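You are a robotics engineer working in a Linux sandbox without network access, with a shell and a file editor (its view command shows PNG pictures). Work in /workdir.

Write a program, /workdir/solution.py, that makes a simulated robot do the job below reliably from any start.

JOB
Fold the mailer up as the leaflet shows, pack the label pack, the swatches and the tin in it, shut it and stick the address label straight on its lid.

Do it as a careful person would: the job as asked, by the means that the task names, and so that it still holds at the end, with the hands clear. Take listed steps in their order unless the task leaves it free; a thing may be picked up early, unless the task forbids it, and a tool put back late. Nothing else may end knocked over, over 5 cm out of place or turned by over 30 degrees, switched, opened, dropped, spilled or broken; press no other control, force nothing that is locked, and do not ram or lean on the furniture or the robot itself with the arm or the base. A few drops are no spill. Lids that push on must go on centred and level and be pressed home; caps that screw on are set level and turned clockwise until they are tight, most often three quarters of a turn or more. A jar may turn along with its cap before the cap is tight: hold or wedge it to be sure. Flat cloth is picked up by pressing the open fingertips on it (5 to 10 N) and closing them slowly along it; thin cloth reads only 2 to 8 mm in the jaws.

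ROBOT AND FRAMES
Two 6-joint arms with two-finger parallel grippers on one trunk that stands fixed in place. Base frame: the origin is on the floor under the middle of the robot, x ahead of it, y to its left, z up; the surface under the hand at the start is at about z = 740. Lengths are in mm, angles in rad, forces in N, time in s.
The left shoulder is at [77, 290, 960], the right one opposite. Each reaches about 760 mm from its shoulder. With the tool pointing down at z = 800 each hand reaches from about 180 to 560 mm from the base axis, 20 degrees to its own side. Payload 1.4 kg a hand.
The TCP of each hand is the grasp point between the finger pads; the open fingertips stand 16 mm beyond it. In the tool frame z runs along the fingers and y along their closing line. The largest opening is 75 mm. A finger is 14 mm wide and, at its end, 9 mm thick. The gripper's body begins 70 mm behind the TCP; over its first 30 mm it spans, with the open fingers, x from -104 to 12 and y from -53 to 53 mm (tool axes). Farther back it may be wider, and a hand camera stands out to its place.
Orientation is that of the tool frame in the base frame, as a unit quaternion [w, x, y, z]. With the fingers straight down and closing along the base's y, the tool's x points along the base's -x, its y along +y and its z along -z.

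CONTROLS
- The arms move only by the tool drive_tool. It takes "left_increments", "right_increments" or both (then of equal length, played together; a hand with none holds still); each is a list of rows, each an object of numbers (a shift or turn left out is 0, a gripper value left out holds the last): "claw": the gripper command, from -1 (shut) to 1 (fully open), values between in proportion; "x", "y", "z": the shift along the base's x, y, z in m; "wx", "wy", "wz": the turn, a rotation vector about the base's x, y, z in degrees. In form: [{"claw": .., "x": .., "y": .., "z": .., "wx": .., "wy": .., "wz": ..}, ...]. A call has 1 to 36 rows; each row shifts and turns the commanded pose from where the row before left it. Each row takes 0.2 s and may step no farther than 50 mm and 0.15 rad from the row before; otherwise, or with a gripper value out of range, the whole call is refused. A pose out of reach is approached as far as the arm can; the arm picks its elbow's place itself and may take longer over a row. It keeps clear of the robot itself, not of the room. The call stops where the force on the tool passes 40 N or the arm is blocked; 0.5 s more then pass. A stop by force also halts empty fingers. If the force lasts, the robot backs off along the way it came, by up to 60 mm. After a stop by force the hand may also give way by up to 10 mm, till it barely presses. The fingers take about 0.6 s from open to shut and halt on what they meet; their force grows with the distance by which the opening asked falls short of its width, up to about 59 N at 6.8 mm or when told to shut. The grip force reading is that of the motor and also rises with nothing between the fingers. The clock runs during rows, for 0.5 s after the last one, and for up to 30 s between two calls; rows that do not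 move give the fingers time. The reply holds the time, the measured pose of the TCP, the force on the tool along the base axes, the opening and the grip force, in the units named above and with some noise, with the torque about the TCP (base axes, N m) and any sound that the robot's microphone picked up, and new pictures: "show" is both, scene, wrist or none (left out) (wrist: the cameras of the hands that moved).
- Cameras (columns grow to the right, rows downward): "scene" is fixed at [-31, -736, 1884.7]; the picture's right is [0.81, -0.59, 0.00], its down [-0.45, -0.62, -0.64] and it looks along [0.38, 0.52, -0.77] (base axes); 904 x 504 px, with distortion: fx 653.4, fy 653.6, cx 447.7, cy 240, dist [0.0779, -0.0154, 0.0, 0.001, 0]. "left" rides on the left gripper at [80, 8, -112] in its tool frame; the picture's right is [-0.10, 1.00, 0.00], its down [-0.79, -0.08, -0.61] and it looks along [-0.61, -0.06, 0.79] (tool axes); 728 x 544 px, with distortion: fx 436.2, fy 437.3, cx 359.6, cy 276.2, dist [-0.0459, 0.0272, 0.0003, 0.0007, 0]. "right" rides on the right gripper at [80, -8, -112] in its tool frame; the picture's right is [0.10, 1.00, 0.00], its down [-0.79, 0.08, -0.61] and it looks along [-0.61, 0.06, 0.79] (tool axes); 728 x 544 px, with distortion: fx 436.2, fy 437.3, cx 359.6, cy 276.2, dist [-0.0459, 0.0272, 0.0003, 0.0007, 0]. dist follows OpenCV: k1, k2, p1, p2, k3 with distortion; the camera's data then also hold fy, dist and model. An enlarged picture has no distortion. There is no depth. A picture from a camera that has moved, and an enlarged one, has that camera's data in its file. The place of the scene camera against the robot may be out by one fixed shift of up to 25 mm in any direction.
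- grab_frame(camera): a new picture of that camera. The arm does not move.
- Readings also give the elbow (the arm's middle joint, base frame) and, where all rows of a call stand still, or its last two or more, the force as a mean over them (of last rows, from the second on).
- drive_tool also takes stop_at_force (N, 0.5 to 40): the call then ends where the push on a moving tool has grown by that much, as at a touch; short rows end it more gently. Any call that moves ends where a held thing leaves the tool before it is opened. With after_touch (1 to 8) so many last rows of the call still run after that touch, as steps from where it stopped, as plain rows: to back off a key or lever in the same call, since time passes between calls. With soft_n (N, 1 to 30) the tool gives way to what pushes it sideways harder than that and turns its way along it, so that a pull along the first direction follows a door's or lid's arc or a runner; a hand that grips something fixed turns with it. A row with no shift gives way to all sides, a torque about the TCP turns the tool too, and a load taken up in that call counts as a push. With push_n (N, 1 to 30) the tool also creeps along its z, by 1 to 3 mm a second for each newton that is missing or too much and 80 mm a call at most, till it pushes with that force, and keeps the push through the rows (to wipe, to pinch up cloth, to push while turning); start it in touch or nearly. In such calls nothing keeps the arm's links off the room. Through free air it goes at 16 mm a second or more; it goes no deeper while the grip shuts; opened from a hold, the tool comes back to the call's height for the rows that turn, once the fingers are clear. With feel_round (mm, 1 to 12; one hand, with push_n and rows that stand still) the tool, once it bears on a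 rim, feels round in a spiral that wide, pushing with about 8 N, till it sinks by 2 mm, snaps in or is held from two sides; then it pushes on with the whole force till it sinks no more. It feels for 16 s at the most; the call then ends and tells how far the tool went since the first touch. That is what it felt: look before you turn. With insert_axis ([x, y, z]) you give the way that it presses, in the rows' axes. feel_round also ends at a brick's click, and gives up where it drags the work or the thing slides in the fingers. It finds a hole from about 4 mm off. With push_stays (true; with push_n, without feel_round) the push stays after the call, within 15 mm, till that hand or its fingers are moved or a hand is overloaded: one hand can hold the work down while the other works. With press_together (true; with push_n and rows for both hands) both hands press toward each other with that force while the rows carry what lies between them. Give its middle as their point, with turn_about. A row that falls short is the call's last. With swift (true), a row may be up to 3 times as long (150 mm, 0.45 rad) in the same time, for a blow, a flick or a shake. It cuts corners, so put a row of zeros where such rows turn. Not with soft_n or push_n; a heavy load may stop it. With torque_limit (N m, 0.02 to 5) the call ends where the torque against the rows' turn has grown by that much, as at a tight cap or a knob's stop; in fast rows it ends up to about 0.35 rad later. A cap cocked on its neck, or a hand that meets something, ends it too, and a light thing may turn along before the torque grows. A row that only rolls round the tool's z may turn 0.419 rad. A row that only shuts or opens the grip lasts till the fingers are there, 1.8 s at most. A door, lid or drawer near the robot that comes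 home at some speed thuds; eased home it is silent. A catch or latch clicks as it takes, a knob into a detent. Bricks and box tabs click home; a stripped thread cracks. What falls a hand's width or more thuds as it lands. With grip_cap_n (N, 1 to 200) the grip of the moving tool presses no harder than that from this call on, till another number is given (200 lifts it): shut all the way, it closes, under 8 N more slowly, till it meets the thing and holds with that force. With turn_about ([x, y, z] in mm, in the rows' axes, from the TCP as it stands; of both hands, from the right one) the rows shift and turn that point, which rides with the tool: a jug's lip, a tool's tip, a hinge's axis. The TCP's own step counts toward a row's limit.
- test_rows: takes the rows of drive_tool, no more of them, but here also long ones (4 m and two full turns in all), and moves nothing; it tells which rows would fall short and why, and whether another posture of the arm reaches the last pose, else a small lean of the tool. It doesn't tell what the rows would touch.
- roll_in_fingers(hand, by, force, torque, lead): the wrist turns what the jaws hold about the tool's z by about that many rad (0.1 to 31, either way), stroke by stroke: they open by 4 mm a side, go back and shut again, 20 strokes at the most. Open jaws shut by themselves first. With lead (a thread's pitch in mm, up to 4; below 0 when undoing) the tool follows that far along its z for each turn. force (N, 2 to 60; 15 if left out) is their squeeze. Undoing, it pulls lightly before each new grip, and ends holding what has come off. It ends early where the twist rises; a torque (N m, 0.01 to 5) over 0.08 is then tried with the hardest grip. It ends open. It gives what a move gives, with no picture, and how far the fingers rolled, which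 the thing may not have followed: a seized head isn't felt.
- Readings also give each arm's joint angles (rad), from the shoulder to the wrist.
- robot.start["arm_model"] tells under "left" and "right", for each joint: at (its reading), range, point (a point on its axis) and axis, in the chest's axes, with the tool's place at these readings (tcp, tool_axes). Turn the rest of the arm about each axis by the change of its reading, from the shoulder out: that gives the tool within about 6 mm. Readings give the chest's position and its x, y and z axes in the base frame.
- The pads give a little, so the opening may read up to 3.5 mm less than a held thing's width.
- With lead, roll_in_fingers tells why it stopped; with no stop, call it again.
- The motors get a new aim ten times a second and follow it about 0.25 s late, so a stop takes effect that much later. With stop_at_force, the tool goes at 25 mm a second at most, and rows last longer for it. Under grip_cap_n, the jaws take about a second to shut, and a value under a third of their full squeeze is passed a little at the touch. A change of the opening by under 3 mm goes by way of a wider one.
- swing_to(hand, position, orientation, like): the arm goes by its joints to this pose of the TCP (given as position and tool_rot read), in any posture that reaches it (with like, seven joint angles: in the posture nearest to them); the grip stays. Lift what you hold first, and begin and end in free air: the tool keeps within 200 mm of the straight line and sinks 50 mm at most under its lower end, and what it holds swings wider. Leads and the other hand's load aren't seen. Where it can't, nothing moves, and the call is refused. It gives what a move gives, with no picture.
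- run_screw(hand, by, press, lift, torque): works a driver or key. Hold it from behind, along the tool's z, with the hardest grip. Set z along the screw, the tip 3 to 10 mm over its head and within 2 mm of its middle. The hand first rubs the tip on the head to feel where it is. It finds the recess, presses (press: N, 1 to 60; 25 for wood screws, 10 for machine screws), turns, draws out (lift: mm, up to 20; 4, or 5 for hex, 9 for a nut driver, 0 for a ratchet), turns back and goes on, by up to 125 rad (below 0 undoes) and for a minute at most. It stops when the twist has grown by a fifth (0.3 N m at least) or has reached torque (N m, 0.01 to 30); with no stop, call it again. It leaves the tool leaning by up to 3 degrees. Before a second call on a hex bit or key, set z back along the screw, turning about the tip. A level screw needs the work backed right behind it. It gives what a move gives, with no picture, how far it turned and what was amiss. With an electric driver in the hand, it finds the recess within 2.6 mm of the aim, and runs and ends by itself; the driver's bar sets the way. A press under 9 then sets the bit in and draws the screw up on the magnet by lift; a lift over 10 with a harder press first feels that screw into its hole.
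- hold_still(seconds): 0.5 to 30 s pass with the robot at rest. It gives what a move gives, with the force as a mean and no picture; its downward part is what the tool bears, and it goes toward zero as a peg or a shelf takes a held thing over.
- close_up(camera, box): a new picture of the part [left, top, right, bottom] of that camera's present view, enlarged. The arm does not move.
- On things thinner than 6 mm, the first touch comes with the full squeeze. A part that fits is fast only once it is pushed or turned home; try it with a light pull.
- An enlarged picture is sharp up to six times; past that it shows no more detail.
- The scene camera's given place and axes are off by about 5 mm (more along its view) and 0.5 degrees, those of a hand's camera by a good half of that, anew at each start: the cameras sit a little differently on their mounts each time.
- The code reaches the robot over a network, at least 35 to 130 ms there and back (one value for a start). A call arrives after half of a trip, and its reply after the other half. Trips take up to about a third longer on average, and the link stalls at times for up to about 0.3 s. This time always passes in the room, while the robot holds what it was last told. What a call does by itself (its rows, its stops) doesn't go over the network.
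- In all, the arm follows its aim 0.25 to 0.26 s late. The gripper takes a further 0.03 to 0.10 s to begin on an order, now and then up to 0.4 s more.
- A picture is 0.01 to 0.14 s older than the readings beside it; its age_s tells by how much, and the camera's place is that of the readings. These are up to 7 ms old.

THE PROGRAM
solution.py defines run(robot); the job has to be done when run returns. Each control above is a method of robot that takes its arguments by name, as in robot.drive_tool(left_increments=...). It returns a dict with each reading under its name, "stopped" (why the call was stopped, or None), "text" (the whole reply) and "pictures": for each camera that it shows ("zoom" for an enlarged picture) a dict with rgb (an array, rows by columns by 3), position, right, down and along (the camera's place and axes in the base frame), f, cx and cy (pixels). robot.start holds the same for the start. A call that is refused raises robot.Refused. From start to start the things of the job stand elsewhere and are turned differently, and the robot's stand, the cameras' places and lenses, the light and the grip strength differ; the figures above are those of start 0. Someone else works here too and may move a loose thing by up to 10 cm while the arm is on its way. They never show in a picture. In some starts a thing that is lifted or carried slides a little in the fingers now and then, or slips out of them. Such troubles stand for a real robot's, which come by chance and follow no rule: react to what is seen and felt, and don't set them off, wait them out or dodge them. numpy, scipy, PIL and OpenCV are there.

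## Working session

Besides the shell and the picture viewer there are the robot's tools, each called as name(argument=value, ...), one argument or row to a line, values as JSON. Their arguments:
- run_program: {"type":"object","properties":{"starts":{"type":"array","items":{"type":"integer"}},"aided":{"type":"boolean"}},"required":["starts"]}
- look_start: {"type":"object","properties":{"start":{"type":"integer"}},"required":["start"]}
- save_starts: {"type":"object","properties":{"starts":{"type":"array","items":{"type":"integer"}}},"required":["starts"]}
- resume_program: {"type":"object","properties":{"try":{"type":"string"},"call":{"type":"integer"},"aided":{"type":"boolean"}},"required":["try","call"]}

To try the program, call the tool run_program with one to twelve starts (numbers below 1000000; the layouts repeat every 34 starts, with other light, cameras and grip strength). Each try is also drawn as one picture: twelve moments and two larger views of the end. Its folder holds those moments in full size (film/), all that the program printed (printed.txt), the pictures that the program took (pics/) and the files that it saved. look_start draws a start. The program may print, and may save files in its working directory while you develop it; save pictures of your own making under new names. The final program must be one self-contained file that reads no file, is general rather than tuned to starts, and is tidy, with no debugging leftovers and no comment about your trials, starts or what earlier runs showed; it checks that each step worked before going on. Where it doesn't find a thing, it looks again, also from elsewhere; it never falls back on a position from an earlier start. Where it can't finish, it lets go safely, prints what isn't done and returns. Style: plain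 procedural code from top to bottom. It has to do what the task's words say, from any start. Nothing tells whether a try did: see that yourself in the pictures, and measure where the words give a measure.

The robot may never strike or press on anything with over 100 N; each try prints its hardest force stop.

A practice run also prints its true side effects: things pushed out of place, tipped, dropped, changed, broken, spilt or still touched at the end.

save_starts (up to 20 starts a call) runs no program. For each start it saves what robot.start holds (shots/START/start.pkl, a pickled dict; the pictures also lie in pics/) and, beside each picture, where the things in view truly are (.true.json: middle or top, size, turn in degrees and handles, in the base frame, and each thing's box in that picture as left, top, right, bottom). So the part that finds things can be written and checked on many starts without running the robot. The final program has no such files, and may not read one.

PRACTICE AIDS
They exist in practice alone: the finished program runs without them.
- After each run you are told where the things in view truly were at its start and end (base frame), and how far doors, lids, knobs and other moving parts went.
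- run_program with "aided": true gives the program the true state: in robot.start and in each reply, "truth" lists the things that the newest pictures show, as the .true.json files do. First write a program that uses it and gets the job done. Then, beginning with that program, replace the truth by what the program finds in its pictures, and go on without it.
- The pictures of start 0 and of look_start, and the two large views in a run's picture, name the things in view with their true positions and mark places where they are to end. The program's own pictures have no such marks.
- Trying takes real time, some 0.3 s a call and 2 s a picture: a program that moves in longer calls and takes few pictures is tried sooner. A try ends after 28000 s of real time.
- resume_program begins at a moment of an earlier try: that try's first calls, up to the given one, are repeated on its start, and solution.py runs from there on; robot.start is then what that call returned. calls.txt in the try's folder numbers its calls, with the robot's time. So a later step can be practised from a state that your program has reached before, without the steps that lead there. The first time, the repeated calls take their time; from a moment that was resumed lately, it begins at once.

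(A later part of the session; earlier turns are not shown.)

View /workdir/v/a.png

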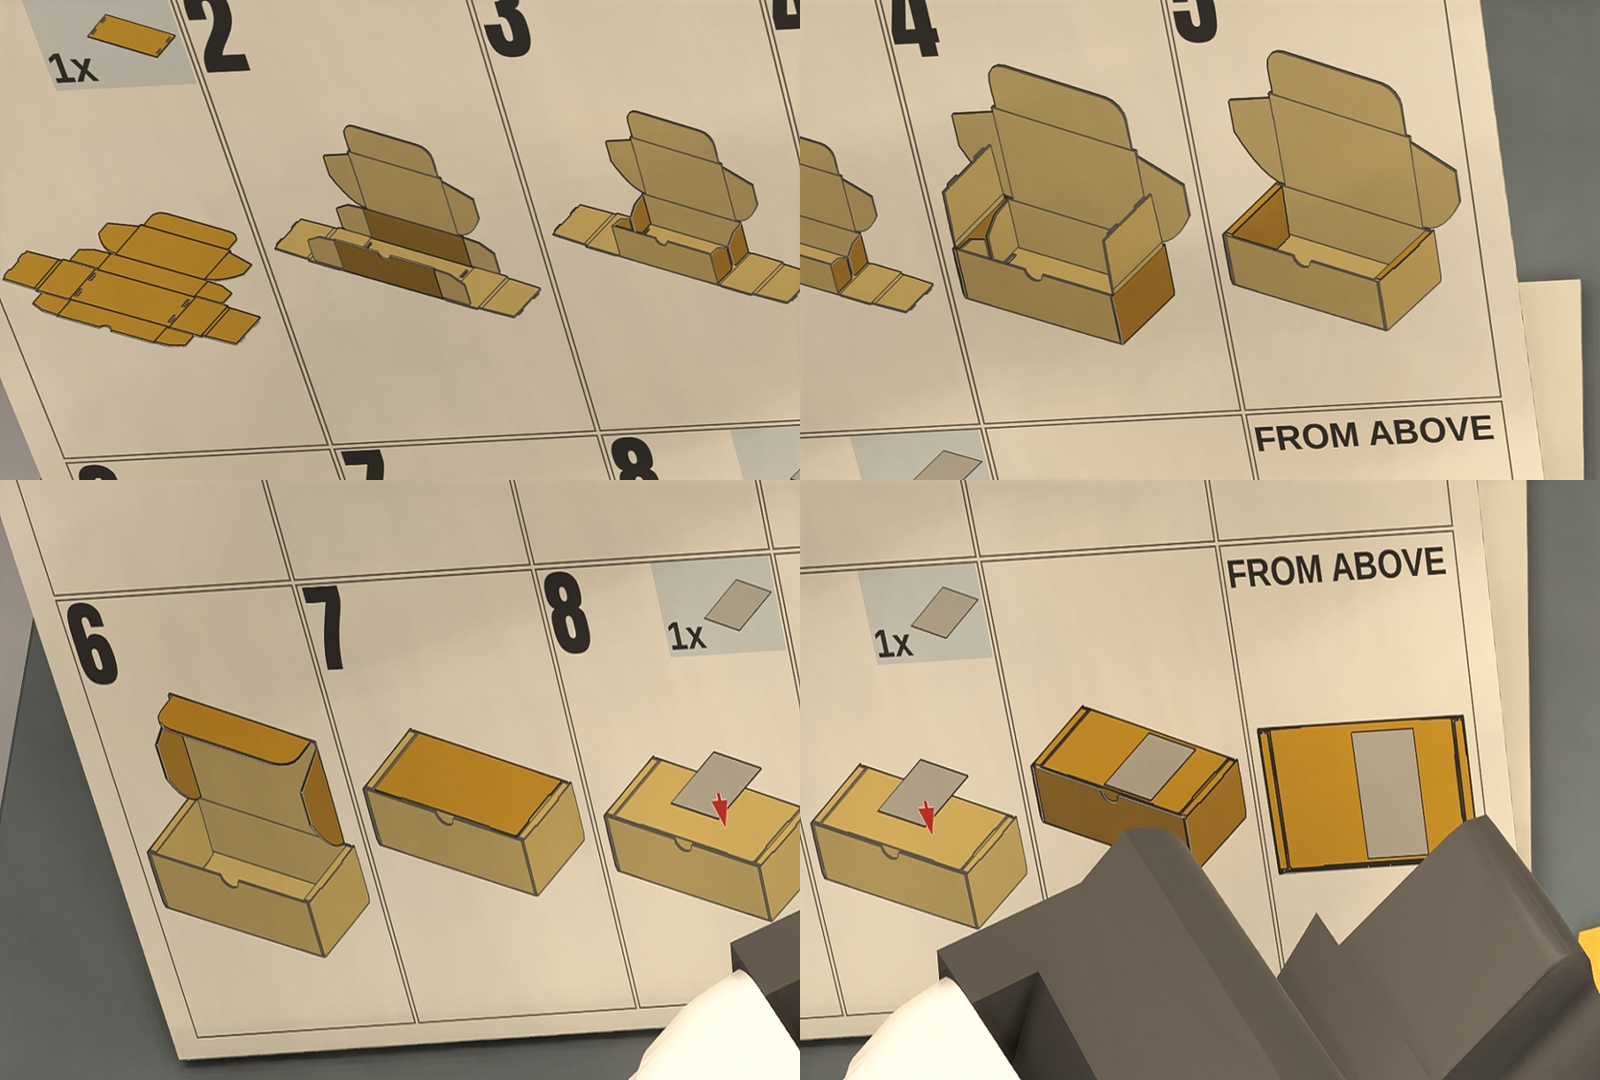

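View /workdir/v/b.png

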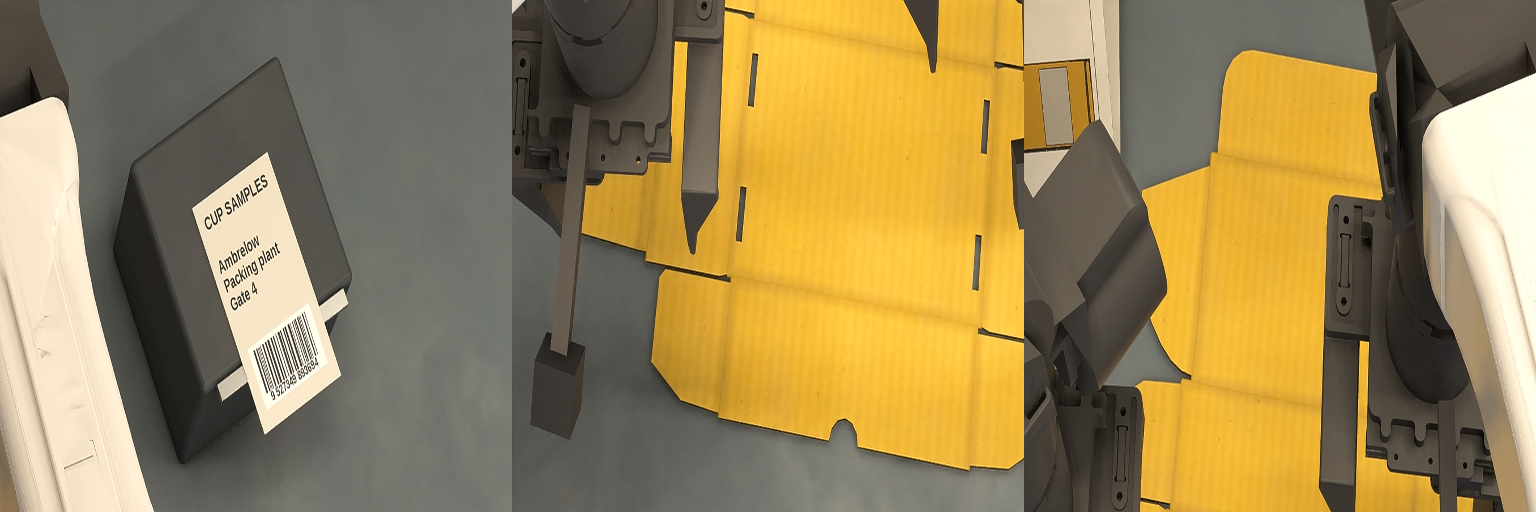

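```bash
cd /workdir; pip list 2>/dev/null | head -30; cat > solution.py <<'E'
import numpy as np, cv2, pickle
from scipy.spatial.transform import Rotation as Rot
def run(robot):
    out=[]
    def pr(r,h):
        q=r[h+'_tool_rot']; R=Rot.from_quat([q[1],q[2],q[3],q[0]])
        print(r['time'],r[h+'_position'],np.round((R*Rot.from_quat([0,1,0,0]).inv()).as_rotvec(degrees=True),1),r[h+'_wrist_force'],r['stopped'])
    B=[[320,190,570,420],[320,190,450,310],[430,190,570,310],[320,300,450,420],[430,300,570,420]]
    for i,b in enumerate(B):
        r=robot.close_up(camera='scene',box=b); out.append(r)
    pr(robot.start,'left')
    for k in range(3):
        r=robot.drive_tool(left_increments=[{'x':0}]); pr(r,'left')
    print(r['text'])
    r=robot.drive_tool(left_increments=[{'y':-0.04,'x':0.005}]*10); pr(r,'left')
    for k in range(2):
        r=robot.drive_tool(left_increments=[{'x':0}]); pr(r,'left')
    r=robot.drive_tool(left_increments=[{'z':-0.02}]*5,show='wrist'); pr(r,'left'); out.append(r)
    for k in range(4):
        r=robot.drive_tool(left_increments=[{'x':0.002}]); pr(r,'left')
    for k in range(4):
        r=robot.drive_tool(left_increments=[{'x':-0.002}]); pr(r,'left')
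    for k in range(4):
        r=robot.drive_tool(left_increments=[{'z':0.002}]); pr(r,'left')
    r=robot.drive_tool(left_increments=[{'claw':-1}],show='both'); pr(r,'left'); out.append(r)
    r=robot.drive_tool(left_increments=[{'z':-0.01}]*20,stop_at_force=8,show='wrist'); pr(r,'left'); out.append(r);print(r['text'])
    for k in range(2):
        r=robot.drive_tool(left_increments=[{'x':0}]); pr(r,'left')
    r=robot.drive_tool(left_increments=[{'z':0.01}]*5); pr(r,'left')
    print(robot.test_rows(left_increments=[{'x':0.3}]))
    pickle.dump(out,open('cu.pkl','wb'))
E
```

```text
(no output)
```

run_program(
  starts=[10],
  aided=true,
)

```text
start 10: the program ran to its end; ended at 29 s after 30 calls; force stops 0; side effects: none; picture: runs/005_start10/film.png
truly, at the start (base frame, mm): mailer middle [293.0, -72.0, 741.0], turned -99.0 degrees; label pack middle [514.0, 242.0, 748.0], turned 31.0 degrees; mailer inside top [297.0, -73.0, 743.0], turned -99.0 degrees; swatches middle [457.0, 159.0, 748.0], turned -9.0 degrees; tin middle [560.0, -284.0, 748.0], turned 165.0 degrees; address label middle [506.0, -445.0, 815.0], turned -80.0 degrees; mailer right inner wall middle [261.0, -269.0, 741.0], turned to 0.0 degrees (shut 90.0, open 0.0); mailer right wall top middle [267.0, -235.0, 741.0], turned to 0.0 degrees (shut 90.0, open 0.0); mailer left inner wall middle [325.0, 124.0, 741.0], turned to 0.0 degrees (shut 90.0, open 0.0); label feeder middle [536.0, -440.0, 777.0], turned -80.0 degrees; mailer right outer wall middle [272.0, -201.0, 741.0], turned to -0.0 degrees (shut 90.0, open 0.0); mailer left wall top middle [320.0, 90.0, 741.0], turned to 0.0 degrees (shut 90.0, open 0.0); mailer right back ear middle [362.0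, -206.0, 741.0], turned to 0.0 degrees (shut 90.0, open 0.0); mailer right front ear middle [186.0, -177.0, 741.0], turned to -0.0 degrees (shut 90.0, open 0.0); mailer left front ear middle [225.0, 62.0, 741.0], turned to -0.0 degrees (shut 90.0, open 0.0); mailer left outer wall middle [314.0, 56.0, 741.0], turned to -0.0 degrees (shut 90.0, open 0.0)
truly, at the end (base frame, mm): mailer middle [293.0, -72.0, 742.0], turned -99.0 degrees; label pack middle [514.0, 242.0, 748.0], turned 31.0 degrees; mailer inside top [297.0, -73.0, 743.0], turned -99.0 degrees; swatches middle [457.0, 159.0, 748.0], turned -9.0 degrees; tin middle [560.0, -284.0, 748.0], turned 165.0 degrees; address label middle [506.0, -445.0, 815.0], turned -80.0 degrees; mailer left outer wall middle [314.0, 56.0, 741.0], turned to -0.0 degrees (shut 90.0, open 0.0); mailer left wall top middle [320.0, 90.0, 742.0], turned to 0.0 degrees (shut 90.0, open 0.0); mailer left back ear middle [401.0, 33.0, 742.0], turned to 0.0 degrees (shut 90.0, open 0.0); mailer left inner wall middle [325.0, 124.0, 742.0], turned to -0.0 degrees (shut 90.0, open 0.0); mailer left front ear middle [225.0, 62.0, 742.0], turned to 0.0 degrees (shut 90.0, open 0.0); mailer back wall middle [383.0, -87.0, 742.0], turned to 0.0 degrees (shut 90.0, open 0.0); mailer left lid wing middle [489.0, 8.0, 742.0], turned to 0.0 degrees (shut 90.0, open 0.0); mailer front wall middle [204.0, -58.0, 741.0], turned to -0.0 degrees (shut 90.0, open 0.0); mailer lid middle [470.0, -101.0, 742.0], turned to -0.0 degrees (shut 90.0, open 0.0); mailer right back ear middle [362.0, -206.0, 742.0], turned to 0.0 degrees (shut 90.0, open 0.0)
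truly, parts that move: mailer right inner wall turns from 90 (shut) to 0 (open) degrees: 0 at the start, 0 to 0 on the way, 0 at the end; mailer right wall top turns from 90 (shut) to 0 (open) degrees: 0 at the start, 0 to 0 on the way, 0 at the end; mailer left inner wall turns from 90 (shut) to 0 (open) degrees: 0 at the start, 0 to 0 on the way, -0 at the end; mailer right outer wall turns from 90 (shut) to 0 (open) degrees: -0 at the start, -0 to -0 on the way, -0 at the end; mailer left wall top turns from 90 (shut) to 0 (open) degrees: 0 at the start, 0 to 0 on the way, 0 at the end; mailer right back ear turns from 90 (shut) to 0 (open) degrees: 0 at the start, 0 to 0 on the way, 0 at the end; mailer right front ear turns from 90 (shut) to 0 (open) degrees: -0 at the start, -0 to -0 on the way, -0 at the end; mailer left front ear turns from 90 (shut) to 0 (open) degrees: -0 at the start, -0 to -0 on the way, 0 at the end
side', 'top': [297.0, -73.0, 743.0], 'size': [152.0, 91.0], 'yaw': -99.0}, {'name': 'swatches', 'centre': [457.0, 159.0, 748.0], 'size': [75.0, 42.0, 17.0], 'yaw': -9.0, 'tilt': 0, 'foot_top_z': [740.0, 757.0]}, {'name': 'tin', 'centre': [560.0, -284.0, 748.0], 'size': [49.0, 49.0, 17.0], 'yaw': 165.0, 'tilt': 0, 'foot_top_z': [740.0, 757.0]}, {'name': 'address label', 'centre': [506.0, -445.0, 815.0], 'size': [60.0, 105.0, 0.0], 'yaw': -80.0, 'tilt': 0, 'foot_top_z': [814.0, 816.0]}, {'name': 'mailer left outer wall', 'centre': [314.0, 56.0, 741.0], 'moves': 'turns', 'axis': [0.99, -0.16, 0.0], 'pivot': [309.0, 25.0, 742.0], 'now': -0.0, 'shut_open': [90.0, 0.0]}, {'name': 'mailer left wall top', 'centre': [320.0, 90.0, 742.0], 'moves': 'turns', 'axis': [0.99, -0.16, 0.0], 'pivot': [319.0, 87.0, 741.0], 'now': 0.0, 'shut_open': [90.0, 0.0]}, {'name':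 'mailer left back ear', 'centre': [401.0, 33.0, 742.0], 'handles': [[400.0, 54.0, 742.0]], 'moves': 'turns', 'axis': [0.99, -0.16, 0.0], 'pivot': [399.0, 7.0, 742.0], 'now': 0.0, 'shut_open': [90.0, 0.0]}, {'name': 'mailer left inner wall', 'centre': [325.0, 124.0, 742.0], 'handles': [[329.0, 147.0, 742.0]], 'moves': 'turns', 'axis': [0.99, -0.16, 0.0], 'pivot': [320.0, 94.0, 742.0], 'now': -0.0, 'shut_open': [90.0, 0.0]}, {'name': 'mailer left front ear', 'centre': [225.0, 62.0, 742.0], 'handles': [[232.0, 82.0, 742.0]], 'moves': 'turns', 'axis': [0.99, -0.16, 0.0], 'pivot': [218.0, 36.0, 741.0], 'now': 0.0, 'shut_open': [90.0, 0.0]}, {'name': 'mailer back wall', 'centre': [383.0, -87.0, 742.0], 'moves': 'turns', 'axis': [-0.16, -0.99, 0.0], 'pivot': [351.0, -82.0, 742.0], 'now': 0.0, 'shut_open': [90.0, 0.0]}, {'name': 'mailer left lid wing', 'centre': [489.0, 8.0, 742.0], 'handles': [[504.0, 28.0, 742.0]], 'moves': 'turns', 'axis': [0.99, -0.16, 0.0], 'pivot': [483.0, -15.0, 742.0], 'now': 0.0, 'shut_open': [90.0, 0.0]}, {'name': 'mailer front wall', 'centre': [204.0, -58.0, 741.0], 'moves': 'turns', 'axis': [0.16, 0.99, 0.0], 'pivot': [235.0, -63.0, 741.0], 'now': -0.0, 'shut_open': [90.0, 0.0]}, {'name': 'mailer lid', 'centre': [470.0, -101.0, 742.0], 'moves': 'turns', 'axis': [-0.16, -0.99, 0.0], 'pivot': [414.0, -92.0, 742.0], 'now': -0.0, 'shut_open': [90.0, 0.0]}, {'name': 'mailer right back ear', 'centre': [362.0, -206.0, 742.0], 'handles': [[354.0, -226.0, 742.0]], 'moves': 'turns', 'axis': [-0.99, 0.16, 0.0], 'pivot': [368.0, -181.0, 742.0], 'now': 0.0, 'shut_open': [90.0, 0.0]}], 'pictures': {}}
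```

```bash
cd /workdir; cut -c1-330 runs/005_start10/printed.txt | grep -v '^truth' | head -70; which gcc g++ cc clang; python3 -c "import numba" ; python3 -c "import matplotlib"
```

```text
0.0 [284.7, 421.4, 983.3] [0.2 1.6 0.8] [0.0, 0.3, 0.1] None
1.2 [284.7, 421.4, 983.3] [0.2 1.6 0.8] [0.0, -0.2, -0.4] None
2.0 [284.7, 421.4, 983.3] [0.2 1.6 0.8] [0.5, 0.7, 0.6] None
2.8 [284.7, 421.4, 983.3] [0.2 1.6 0.8] [-0.5, 0.2, 0.8] None
time: 2.8
left_position: [284.7, 421.4, 983.3]
left_tool_rot: [-0.014, -0.007, 1.0, 0.002]
left_wrist_force: [-0.5, 0.2, 0.8]
left_mean force: [0.13, 0.18, -0.35]
left_moment: [0.0, -0.01, -0.02]
left_width: 74.9
left_grasp_force: 0.1
left_joint angles: [-0.417, 0.108, 0.0, 1.703, 1.354, 1.587, -0.403]
left_elbow: [101.9, 319.6, 1223.7]
right_position: [230.3, -497.6, 1000.6]
right_tool_rot: [-0.002, 0.008, 1.0, -0.005]
right_wrist_force: [0.1, 0.3, -0.6]
right_mean force: [0.07, -0.09, 0.0]
right_moment: [-0.01, 0.0, 0.02]
right_width: 75.1
right_grasp_force: 0.1
right_joint angles: [-0.74, 0.075, 0.0, 1.669, 1.396, 1.581, -0.724]
right_elbow: [90.0, -325.5, 1223.9]
left joints allow a turn about the tool's z of: [1.745, -2.618]
chest position: [-0.1, -0.0, 960.1]
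chest axes: [[1.0, 0.0, 0.0], [0.0, 1.0, 0.0], [0.0, 0.0, 1.0]]
5.6 [335.7, 33.6, 983.7] [-0.1  0.6 -0.1] [-2.8, 2.2, -1.6] None
6.3 [335.6, 33.4, 983.8] [-0.1  0.6  0.1] [-1.2, 1.0, -1.0] None
7.1 [335.6, 33.4, 983.8] [-0.1  0.6  0.1] [-2.0, 2.1, -1.3] None
8.7 [332.9, 34.2, 894.2] [0.2 1.1 0.2] [-0.1, -0.3, 0.6] None
9.4 [336.1, 32.4, 893.2] [-0.2  0.5  0.2] [-0.7, -0.1, -0.2] None
10.2 [336.6, 32.3, 892.3] [-0.2  0.5  0.3] [0.0, 1.5, 1.0] None
11.0 [336.4, 33.0, 889.9] [0.  0.8 0.3] [-1.9, 1.5, -0.2] None
11.8 [336.0, 33.5, 886.9] [0.3 1.1 0.3] [-2.4, 1.1, 0.1] None
12.5 [335.9, 33.5, 886.8] [0.3 1.1 0.3] [-1.4, 1.5, -0.2] None
13.3 [336.4, 32.6, 886.5] [0.2 1.1 0.3] [0.3, 0.8, 0.6] None
14.1 [336.1, 32.1, 886.8] [0.2 1.  0.2] [0.8, -0.5, 0.1] None
14.8 [333.8, 33.3, 884.3] [0.3 1.3 0.1] [2.0, -0.6, 0.3] None
15.6 [334.1, 33.5, 884.3] [0.3 1.3 0.2] [1.4, -0.3, -0.2] None
16.4 [333.7, 33.5, 884.4] [0.3 1.4 0.2] [0.6, -0.8, 1.1] None
17.1 [333.5, 33.5, 884.5] [0.5 1.4 0.1] [0.8, -0.8, 0.7] None
17.9 [333.1, 33.2, 884.5] [0.5 1.4 0.1] [0.8, -0.1, -0.1] None
19.1 [333.2, 33.1, 884.6] [0.5 1.4 0.1] [0.7, -0.8, -0.8] None
26.2 [336.7, 29.2, 761.9] [-0.3  0.3  0.2] [-0.1, -0.1, 3.3] stopped in row 16 (left hand): the force on the tool changed by as much as was asked; the commanded pose now lies on the row's line, as far along as the tool got
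time: 26.2
left_position: [336.7, 29.2, 761.9]
left_tool_rot: [-0.003, -0.002, 1.0, -0.003]
left_wrist_force: [-0.1, -0.1, 3.3]
left_moment: [-0.03, -0.09, -0.03]
left_width: 0.1
left_grasp_force: 46.2
left_joint angles: [0.698, 0.806, 0.0, 1.599, 0.737, 1.562, 0.702]
left_elbow: [219.3, 165.1, 1142.0]
right_position: [230.3, -497.6, 1000.6]
right_tool_rot: [-0.002, 0.008, 1.0, -0.005]
right_wrist_force: [1.0, 0.2, -0.2]
right_moment: [-0.04, -0.02, 0.0]
right_width: 75.1
right_grasp_force: 0.0
right_joint angles: [-0.74, 0.075, 0.0, 1.669, 1.396, 1.581, -0.724]
right_elbow: [90.0, -325.5, 1223.9]
left joints allow a turn about the tool's z of: [2.793, -1.222]
chest position: [-0.2, -0.0, 960.1]
chest axes: [[1.0, 0.0, 0.0001], [0.0, 1.0, 0.0], [-0.0001, 0.0, 1.0]]
stopped in row 16 (left hand): the force on the tool changed by as much as was asked; the commanded pose now lies on the row's line, as far along as the tool got
26.9 [336.7, 29.2, 762.0] [-0.3  0.3  0.2] [-0.3, -0.3, 2.2] None
27.7 [336.7, 29.2, 762.0] [-0.3  0.3  0.2] [-0.4, 0.5, 2.3] None
29.3 [333.2, 32.6, 796.0] [0.5 1.4 0.2] [0.6, 0.1, -1.8] None
{'stopped': None, 'text': "left hand would fall short: row 1 (row 1: the arm can't take that pose from this posture; short by 166.0 mm and 0.0 rad; no clear posture reaches the last pose from here)", 'left hand would fall short': "row 1 (row 1: the arm can't take that pose from this posture; short by 166.0 mm and 0.0 rad; no clewhich: no gcc in (/usr/local/sbin:/usr/local/bin:/usr/sbin:/usr/bin:/sbin:/bin)
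which: no g++ in (/usr/local/sbin:/usr/local/bin:/usr/sbin:/usr/bin:/sbin:/bin)
which: no cc in (/usr/local/sbin:/usr/local/bin:/usr/sbin:/usr/bin:/sbin:/bin)
which: no clang in (/usr/local/sbin:/usr/local/bin:/usr/sbin:/usr/bin:/sbin:/bin)
Traceback (most recent call last):
  File "<string>", line 1, in <module>
    import numba
ModuleNotFoundError: No module named 'numba'
Traceback (most recent call last):
  File "<string>", line 1, in <module>
    import matplotlib
ModuleNotFoundError: No module named 'matplotlib'
```

View /workdir/runs/005_start10/film.png

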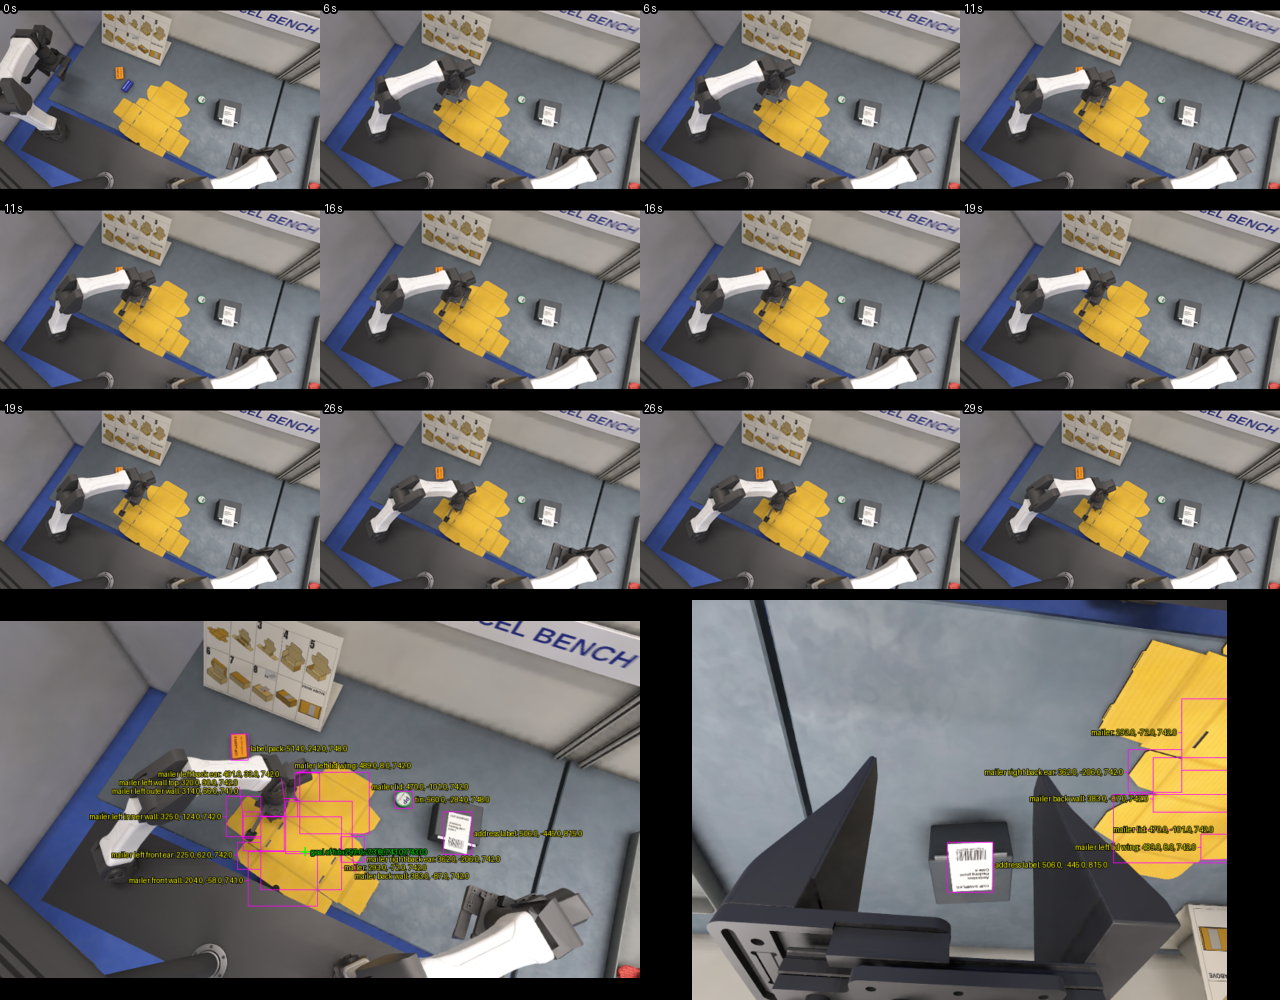

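```bash
cd /workdir; cat > tools/outline.py <<'E'
import cv2,numpy as np,pickle
o=pickle.load(open('runs/005_start10/cu.pkl','rb'))
def proj(p,P):
    d=P-np.array(p['position']); x=d@p['right'];y=d@p['down'];z=d@p['along']
    return np.stack([p['f']*x/z+p['cx'],p.get('fy',p['f'])*y/z+p['cy']],-1)
a=np.radians(-99);c=np.array([293,-72.])
S=3
U,V=np.meshgrid(np.arange(-260,260,1/S),np.arange(320,-150,-1/S))
P=np.stack([c[0]+np.cos(a)*U-np.sin(a)*V,c[1]+np.sin(a)*U+np.cos(a)*V,U*0+743],-1)
res=None
for r in o[:5]:
    p=r['pictures']['zoom']; print({k:v for k,v in p.items() if k!='rgb'},p['rgb'].shape)
    m=proj(p,P).astype(np.float32)
    im=cv2.remap(p['rgb'],m[...,0],m[...,1],cv2.INTER_CUBIC)
    ok=(m[...,0]>3)&(m[...,1]>3)&(m[...,0]<p['rgb'].shape[1]-4)&(m[...,1]<p['rgb'].shape[0]-4)
    if res is None: res=im
    else: res[ok]=im[ok]
cv2.imwrite('v/rect.png',res[:,:,::-1])
E
python3 tools/outline.py | head -2
```

```text
{'position': array([ 111.7, -185.6, 1843.6]), 'right': array([ 0.4149, -0.9099,  0.    ]), 'down': array([-0.8566, -0.3906, -0.3373]), 'along': array([ 0.3069,  0.1399, -0.9414]), 'f': 1215.7, 'cx': 458.1, 'cy': 110.7, 'age_s': 0.052} (506, 904, 3)
{'position': array([ 111.7, -185.6, 1843.6]), 'right': array([ 0.4149, -0.9099,  0.    ]), 'down': array([-0.8566, -0.3906, -0.3373]), 'along': array([ 0.3069,  0.1399, -0.9414]), 'f': 2318.1, 'cx': 716.0, 'cy': 211.0, 'age_s': 0.056} (506, 904, 3)
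```

View /workdir/v/rect.png

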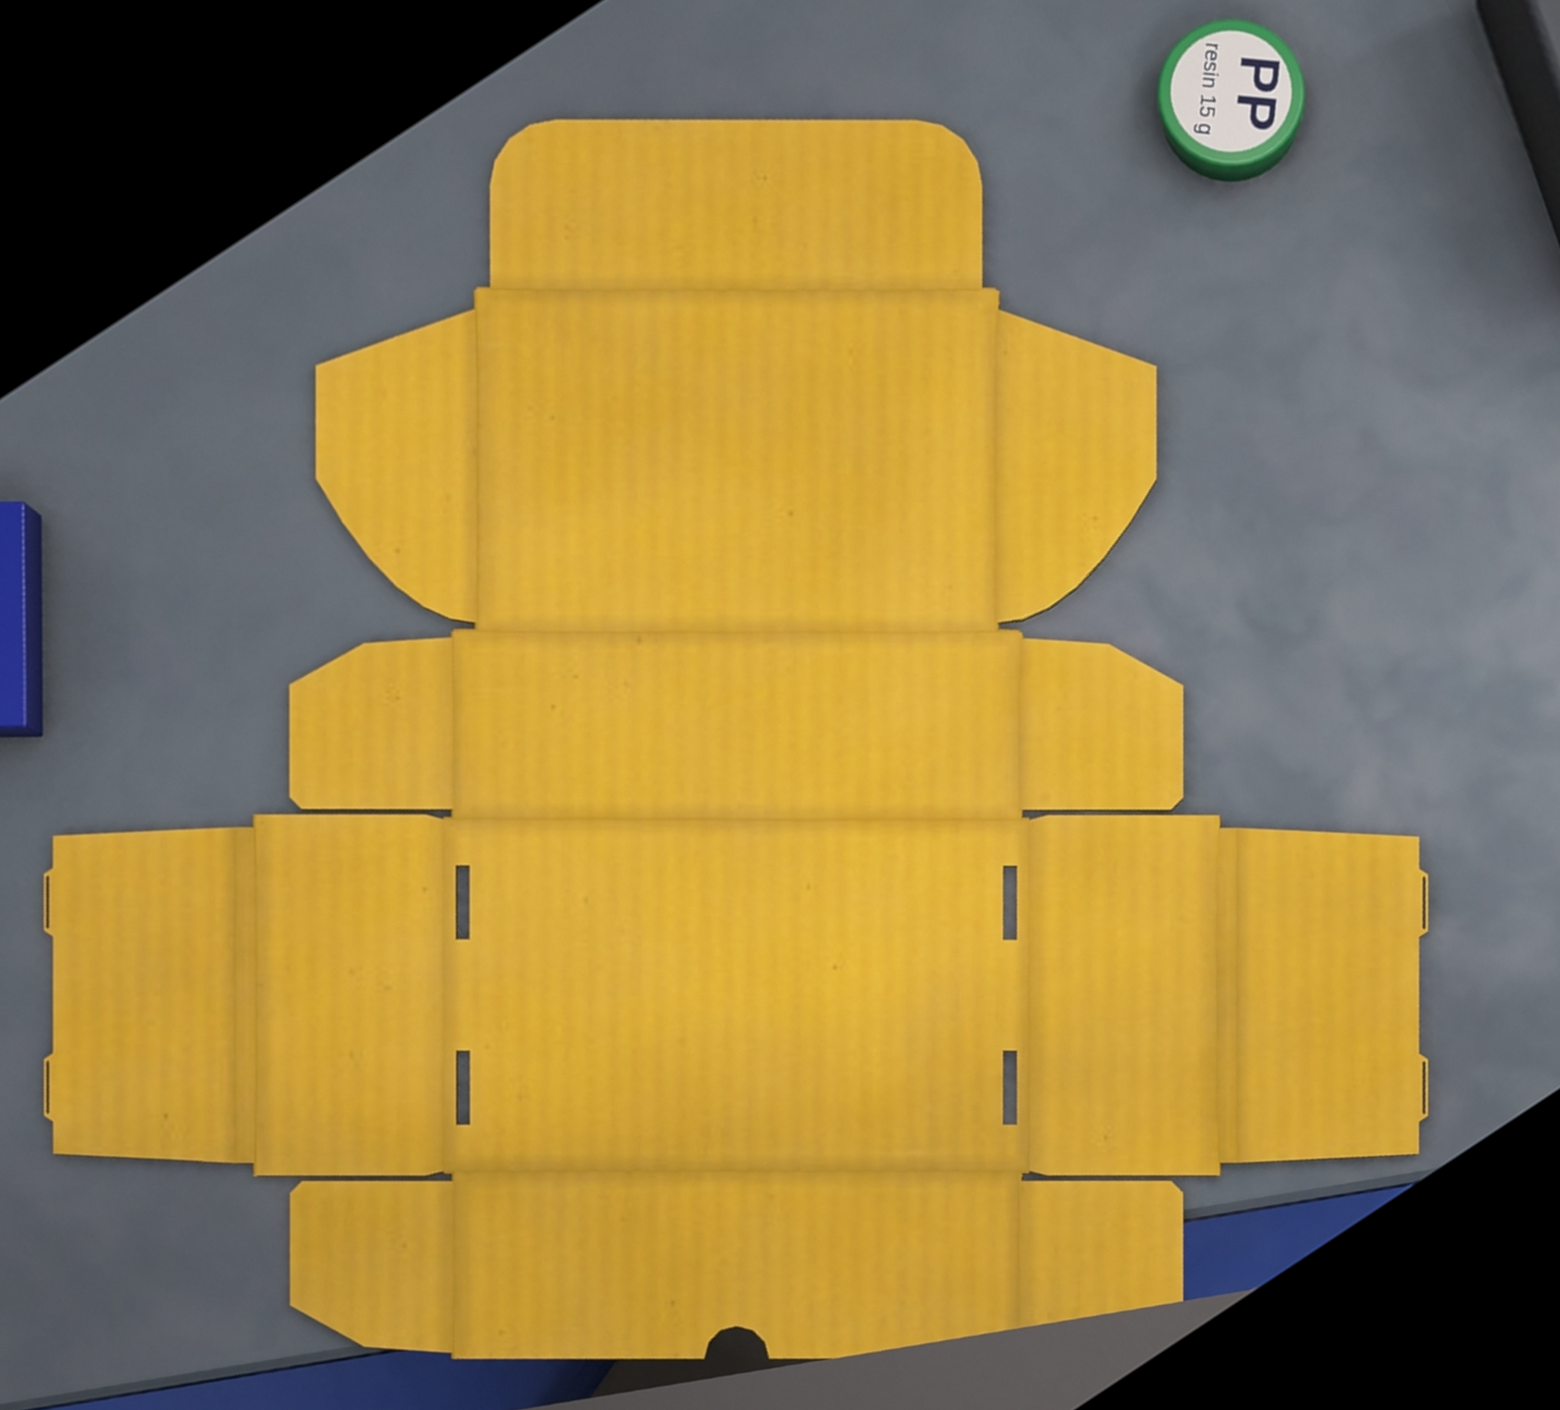

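```bash
cd /workdir; mkdir -p src; cat > src/kin0.py <<'E'
import numpy as np, cv2, pickle, time
from scipy.spatial.transform import Rotation as Rot
J=[0,1,3,4,5,6]
def rotm(v): return cv2.Rodrigues(np.asarray(v,float))[0]
def rotv(R): return Rot.from_matrix(R).as_rotvec()
def pose(R,p):
    T=np.eye(4);T[:3,:3]=R;T[:3,3]=p;return T
class Kin:
    def __init__(s,m,chest=(0,0,960)):
        s.at=np.array(m['at'])[J]; s.rng=np.array(m['range'])[J]
        s.pt=np.array(m['point'])[J]+chest; a=np.array(m['axis'])[J]; s.ax=a/np.linalg.norm(a,axis=1)[:,None]
        s.T0=pose(Rot.from_matrix(np.array(m['tool_axes']).T).as_matrix(),np.array(m['tcp'])+chest)
    def fk(s,q,jac=False,frames=False):
        T=np.eye(4);A=[];P=[];F=[]
        for i in range(6):
            A.append(T[:3,:3]@s.ax[i]);P.append(T[:3,:3]@s.pt[i]+T[:3,3])
            R=rotm(s.ax[i]*(q[i]-s.at[i])); T=T@pose(R,s.pt[i]-R@s.pt[i]); F.append(T)
        T=T@s.T0
        A=np.array(A);P=np.array(P)
        if frames: return T,A,P
        if jac: return T,np.vstack([np.cross(A,T[:3,3]-P).T,A.T])
        return T
    def ik(s,T,q):
        q=np.array(q,float);W=np.array([1,1,1,200,200,200.])
        for k in range(40):
            F,Jm=s.fk(q,True); e=np.r_[T[:3,3]-F[:3,3],rotv(T[:3,:3]@F[:3,:3].T)]*W
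            if np.abs(e).max()<0.01: break
            Jm=Jm*W[:,None]; d=np.linalg.solve(Jm.T@Jm+np.eye(6)*4,Jm.T@e)
            q=np.clip(q+d*min(1,0.4/np.abs(d).max()),s.rng[:,0],s.rng[:,1])
        return q,np.linalg.norm(e)
def readpose(r,h):
    q=r[h+'_tool_rot']; return pose(Rot.from_quat([q[1],q[2],q[3],q[0]]).as_matrix(),r[h+'_position'])
def readq(r,h): return np.array(r[h+'_joint angles'])[J]
def quat(R):
    q=Rot.from_matrix(R).as_quat(); return [float(q[3]),float(q[0]),float(q[1]),float(q[2])]
DOWN=np.diag([-1.,1,-1])
def down(p,yaw=0,tilt=(0,0)):
    return pose(rotm(np.radians([tilt[0],tilt[1],0]))@rotm([0,0,np.radians(yaw)])@DOWN,p)
def row(A,B):
    d=(B[:3,3]-A[:3,3])/1000; w=np.degrees(rotv(B[:3,:3]@A[:3,:3].T))
    return dict(zip(['x','y','z','wx','wy','wz'],map(float,np.r_[d,w])))
E
cat > src/e1.py <<'E'
def run(robot):
    log=[];t0=time.time()
    K={h:Kin(robot.start['arm_model'][h]) for h in('left','right')}
    r=robot.swing_to(hand='right',position=[300,-450,950],orientation=quat(DOWN))
    rng=np.random.default_rng(0)
    for h,sg in(('left',1),('right',-1)):
        T=down([380,sg*100,880])
        r=robot.swing_to(hand=h,position=list(T[:3,3]),orientation=quat(T[:3,:3]))
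        k=K[h];qc,_=k.ik(T,readq(r,h))
        log.append((h,qc.copy(),r,'swing'))
        def goq(q,tag,show='none',n=None):
            nonlocal qc
            n=n or int(np.ceil(np.abs(q-qc).max()/0.06))
            Ts=[k.fk(qc+(q-qc)*i/n) for i in range(n+1)]
            r=robot.drive_tool(**{h+'_increments':[row(Ts[i],Ts[i+1]) for i in range(n)]},show=show)
            qc=q.copy();log.append((h,qc.copy(),r,tag))
        q0=qc.copy()
        if h=='left':
          for j in range(6):
            for d in(0.1,0.08,0.06,0.04,0.02,-0.1,0):
                q=q0.copy();q[j]+=d;goq(q,f'j{j}')
        for i in range(14):
            while 1:
                T=down([rng.uniform(330,480),sg*rng.uniform(-30,200),rng.uniform(820,920)],-sg*rng.uniform(-30,70),rng.uniform(-25,25,2))
                q,e=k.ik(T,qc)
                if e<0.1 and np.all(q>k.rng[:,0]+.1) and np.all(q<k.rng[:,1]-.1): break
            goq(q,'pose','wrist')
        q,_=k.ik(down([300,sg*450,950]),qc);goq(q,'park')
    pickle.dump((robot.start,log),open('log.pkl','wb'))
    print(time.time()-t0)
E
cat src/kin0.py src/e1.py > solution.py
```

```text
(no output)
```

run_program(
  starts=[27],
  aided=true,
)

```text
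start 27: the program ran to its end; ended at 142 s after 75 calls; force stops 0; side effects: none; picture: runs/006_start27/film.png
truly, at the start (base frame, mm): mailer middle [467.0, -5.0, 741.0], turned -88.0 degrees; label pack middle [401.0, 305.0, 748.0], turned 94.0 degrees; mailer inside top [471.0, -5.0, 743.0], turned -88.0 degrees; swatches middle [504.0, 362.0, 748.0], turned 69.0 degrees; tin middle [632.0, -188.0, 748.0], turned 120.0 degrees; address label middle [564.0, -365.0, 815.0], turned -116.0 degrees; mailer left front ear middle [372.0, 112.0, 741.0], turned to -0.0 degrees (shut 90.0, open 0.0); mailer left outer wall middle [461.0, 125.0, 741.0], turned to -0.0 degrees (shut 90.0, open 0.0); mailer left wall top middle [460.0, 160.0, 741.0], turned to 0.0 degrees (shut 90.0, open 0.0); mailer front wall middle [376.0, -9.0, 741.0], turned to 0.0 degrees (shut 90.0, open 0.0); mailer left inner wall middle [458.0, 194.0, 741.0], turned to 0.0 degrees (shut 90.0, open 0.0); mailer left back ear middle [551.0, 120.0, 741.0], turned to 0.0 degrees (shut 90.0, open 0.0); label feeder middle [591.0, -378.0, 777.0], turned -116.0 degrees; mailer right front ear middle [383.0, -130.0, 741.0], turned to -0.0 degrees (shut 90.0, open 0.0); mailer right inner wall middle [475.0, -204.0, 741.0], turned to 0.0 degrees (shut 90.0, open 0.0); mailer back wall middle [557.0, -1.0, 741.0], turned to -0.0 degrees (shut 90.0, open 0.0)
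truly, at the end (base frame, mm): mailer middle [467.0, -5.0, 741.0], turned -88.0 degrees; label pack middle [401.0, 305.0, 748.0], turned 94.0 degrees; mailer inside top [471.0, -5.0, 743.0], turned -88.0 degrees; swatches middle [504.0, 362.0, 748.0], turned 69.0 degrees; tin middle [632.0, -188.0, 748.0], turned 120.0 degrees; address label middle [564.0, -365.0, 815.0], turned -116.0 degrees; label feeder middle [591.0, -378.0, 777.0], turned -116.0 degrees; mailer left inner wall middle [458.0, 194.0, 741.0], turned to 0.0 degrees (shut 90.0, open 0.0); mailer right inner wall middle [475.0, -204.0, 741.0], turned to 0.0 degrees (shut 90.0, open 0.0); mailer left wall top middle [460.0, 160.0, 741.0], turned to 0.0 degrees (shut 90.0, open 0.0); mailer right wall top middle [473.0, -170.0, 741.0], turned to 0.0 degrees (shut 90.0, open 0.0); mailer right front ear middle [383.0, -130.0, 741.0], turned to -0.0 degrees (shut 90.0, open 0.0); mailer left front ear middle [372.0, 112.0, 741.0], turned to -0.0 degrees (shut 90.0, open 0.0); mailer right outer wall middle [472.0, -135.0, 741.0], turned to -0.0 degrees (shut 90.0, open 0.0); mailer left outer wall middle [461.0, 125.0, 741.0], turned to -0.0 degrees (shut 90.0, open 0.0)
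truly, parts that move: mailer left front ear turns from 90 (shut) to 0 (open) degrees: -0 at the start, -0 to -0 on the way, -0 at the end; mailer left outer wall turns from 90 (shut) to 0 (open) degrees: -0 at the start, -0 to -0 on the way, -0 at the end; mailer left wall top turns from 90 (shut) to 0 (open) degrees: 0 at the start, 0 to 0 on the way, 0 at the end; mailer front wall turns from 90 (shut) to 0 (open) degrees: 0 at the start, 0 to 0 on the way, 0 at the end; mailer left inner wall turns from 90 (shut) to 0 (open) degrees: 0 at the start, 0 to 0 on the way, 0 at the end; mailer left back ear turns from 90 (shut) to 0 (open) degrees: 0 at the start, 0 to 0 on the way, 0 at the end; mailer right front ear turns from 90 (shut) to 0 (open) degrees: -0 at the start, -0 to -0 on the way, -0 at the end; mailer right inner wall turns from 90 (shut) to 0 (open) degrees: 0 at the start, 0 to 0 on the way, 0 at the end
100.25010967254639
```

```bash
cd /workdir; cat > tools/a1.py <<'E'
import sys,glob;sys.path.insert(0,'src')
from kin0 import *
np.set_printoptions(suppress=True,linewidth=200)
st,log=pickle.load(open(sorted(glob.glob('runs/*/log.pkl'))[-1],'rb'))
K={h:Kin(st['arm_model'][h]) for h in('left','right')}
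last=None
for h,qc,r,tag in log:
    q=readq(r,h);F=K[h].fk(q);T=readpose(r,h)
    if tag[0]=='j':
        j=int(tag[1]);print(tag,round(qc[j],3),np.round((q-qc)*1000).astype(int))
    else: print(h[0],tag,np.round((q-qc)*1000).astype(int),np.round((q-last)*1000).astype(int) if last is not None else '',np.round(F[:3,3]-T[:3,3],1),np.round(np.degrees(rotv(F[:3,:3]@T[:3,:3].T)),1))
    last=q
E
python3 tools/a1.py
```

```text
l swing [ 9 -1 -4 38 12 13]  [-0.1 -0.3  0.2] [-0.1 -0.  -0. ]
j0 0.602 [-2 -3 -2  8  7 11]
j0 0.582 [ 8 -1 -2 10  7 11]
j0 0.562 [ 3 -1 -2 10  9  8]
j0 0.542 [ 4 -1 -4 10  9  9]
j0 0.522 [ 7 -1 -4 10  9  9]
j0 0.402 [ 6  1 -4 10 10 11]
j0 0.502 [-1 -1 -4 10  9  9]
j1 0.703 [ -1 -19  -4  10   9   9]
j1 0.683 [ 1  1 -4 12  7  9]
j1 0.663 [ 2 19 -4 12  9  9]
j1 0.643 [ 1 32 -2 10  9  9]
j1 0.623 [ 1 30 -2 10  7  9]
j1 0.503 [ 1 17 -2  6  7  9]
j1 0.603 [  1 -17  -2   8   7   9]
j2 1.537 [  2 -17 -10   8   9   8]
j2 1.517 [  1 -17  10  10   7   8]
j2 1.497 [ -1 -17  16  10   7   8]
j2 1.477 [  1 -17  19   8   9   9]
j2 1.457 [  2 -17  14   8   7   9]
j2 1.337 [ -1 -15  12   6   7   9]
j2 1.437 [ -1 -15 -20   6   7   9]
j3 1.202 [  1 -15 -13 -22   9   8]
j3 1.182 [  1 -15 -13   7   9   8]
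j3 1.162 [ -1 -15 -13  20   7   8]
j3 1.142 [  1 -15 -13  20   9   8]
j3 1.122 [  1 -15 -11  19   7   8]
j3 1.002 [ -1 -15  -8  21   7   9]
j3 1.102 [  1 -15  -8 -16   7   9]
j4 1.671 [  1 -15  -6 -15 -25   8]
j4 1.651 [  1 -15  -6 -15   4   8]
j4 1.631 [  1 -15  -6 -13  17   8]
j4 1.611 [  1 -15  -6  -9  21   8]
j4 1.591 [  1 -15  -6  -8  22   8]
j4 1.471 [  1 -15  -6  -8  26   8]
j4 1.571 [ -1 -15  -6  -8 -23   8]
j5 0.602 [ -1 -15  -6  -9 -11 -24]
j5 0.582 [  1 -15  -4  -9 -11   4]
j5 0.562 [  1 -15  -4  -9 -11  23]
j5 0.542 [  1 -15  -4  -9 -11  20]
j5 0.522 [  1 -15  -4  -9 -11  17]
j5 0.402 [  1 -13  -4  -9 -11  29]
j5 0.502 [ -1 -13  -4  -8 -11 -27]
l pose [ -6  29  -9  17 -27  31] [ 159  -40  253 -337  466 -932] [ 0.  -0.2 -0.5] [-0.  0.  0.]
l pose [  6 -23  21 -17  20 -28] [ -81  302 -431  447 -380 1314] [0.3 0.3 0.1] [-0.  -0.   0.1]
l pose [ -7  24  11   8 -14  20] [  41   -4   -2 -242   26 -953] [ 0.   0.  -0.2] [-0.   0.   0.1]
l pose [  4  22 -18  -9  -9 -28] [-245 -399  285   66    4  332] [-0.5  0.5 -0.6] [0.1 0.1 0.1]
l pose [ -4 -22  15 -12  18  29] [ 180  382 -433  122 -346 -674] [ 0.2 -0.3  0.4] [-0.1 -0.  -0.1]
l pose [ -8  24 -21  22 -30 -31] [  63 -597  811 -263  702 1106] [-0.2 -0.   0.1] [ 0.   0.1 -0.1]
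l pose [ -6 -19  19  21  21  28] [ 173  215 -164 -369 -329 -734] [-0.  -0.3 -0.1] [-0.  -0.1  0. ]
l pose [ 10 -29  26 -24  27 -15] [-170  478 -673  613 -335  171] [-0.3  0.5  0.1] [ 0.1  0.1 -0. ]
l pose [  7  33 -17 -20 -16 -28] [-331 -114  268  236  191  490] [-0.   0.1 -0. ] [ 0.1 -0.   0. ]
l pose [ -9  32 -16  17  24  28] [   59  -178    44  -145  -349 -1326] [-0.5  0.4  0.3] [-0.1  0.1 -0. ]
l pose [ -7  26 -25  31 -28 -20] [ 103 -478  553 -367  420  248] [-0.1 -0.1 -0.1] [-0. -0. -0.]
l pose [ -7  20 -21  20 -20 -27] [ 162  -23  143 -160  318 1502] [ 0.1 -0.4  0.5] [-0.1 -0.1 -0. ]
l pose [  6 -20  24 -26 -24  13] [ -10  463 -781  366   56  -36] [ 0.1  0.2 -0.1] [ 0.1 -0.   0. ]
l pose [ 10  28 -20  26  25  27] [  -7 -190  293 -195 -458 -819] [-0.6 -0.  -0.5] [ 0.1  0.1 -0. ]
l park [ 11  22 -18 -17  -9  25] [-1072  -192   115   333    16  -625] [-0.   0.2 -0.2] [ 0. -0. -0.]
r swing [ 10 -22  26  -2  -5 -53] [ 988  366 -251  -99    4  911] [ 0.  -0.2  0.5] [-0.  -0.1  0.1]
r pose [  2 -24  23 -15  23  23] [-162  332 -419   78 -271 -277] [-0.2 -0.2 -0.3] [ 0.1  0.1 -0. ]
r pose [ -7  35 -21  26 -17  18] [ 136 -234  340 -478  141 -149] [-0.1  0.2  0.3] [ 0.1 -0.1  0. ]
r pose [  8 -20  13 -19 -12  25] [ -86  169  -77  555   81 -525] [-0.1 -0.   0.2] [0. 0. 0.]
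r pose [ -4 -22  12  -9 -17 -30] [ 329   47 -111   40   64  594] [-0.2 -0.6 -0.1] [-0.1  0.  -0.1]
r pose [  4  35 -13  17 -24  26] [ -82  -50   27 -311  260 -655] [-0.3  0.5  0. ] [0.  0.  0.1]
r pose [  5  38 -23  25  16 -30] [ -35  -42  103 -277 -242  492] [0.3 0.  0.2] [-0.  -0.1 -0.1]
r pose [  6  35 -20 -19 -19 -14] [-147 -108   67  485  181   46] [-0.2 -0.2 -0. ] [ 0.  0. -0.]
r pose [  5  33 -21  28  19 -31] [ -92    1   43 -445 -234  565] [ 0.2 -0.2 -0.1] [-0. -0. -0.]
r pose [ -5 -20  16 -20 -27  25] [ 427  194 -214  461  311 -421] [-0.1 -0.2  0.1] [0.1 0.  0. ]
r pose [  2  27 -22  27  24  23] [-328 -384  284 -505 -431 -399] [0.1 0.3 0.7] [ 0.  -0.1 -0. ]
r pose [ -6 -18  16 -20 -25 -32] [ 422   70 -157  308  351  544] [-0.   0.2  0.3] [0.  0.1 0.1]
r pose [  3 -21  14 -19  25  29] [-340  318 -146  382 -391 -611] [-0.1 -0.2 -0.2] [-0.1  0.1 -0. ]
r pose [  5  21 -10  16  20 -23] [-335 -475  481 -297  -82  217] [ 0.2  0.1 -0.3] [-0.  -0.1  0. ]
r pose [ -6 -18  17  17 -26  27] [ 211  185  -24 -297  398 -349] [ 0.5 -0.2 -0.1] [-0.  -0.1  0. ]
r park [  8  23 -21 -12  17 -10] [-909 -388   52  405 -114  -18] [-0.1  0.1 -0. ] [ 0. -0. -0.]
```

```bash
cd /workdir; python3 -c "
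import cv2,numpy as np,pickle
o=pickle.load(open('runs/005_start10/cu.pkl','rb'))
st,log=pickle.load(open('runs/006_start27/log.pkl','rb'))
P=[r['pictures'][h]['rgb'] for h,q,r,t in log if t=='pose']
a=[o[6]['pictures']['left']['rgb'],o[7]['pictures']['left']['rgb'],P[0],P[16]]
cv2.imwrite('v/a.png',np.vstack([np.hstack(a[:2]),np.hstack(a[2:])])[:,:,::-1])
"
```

```text
(no output)
```

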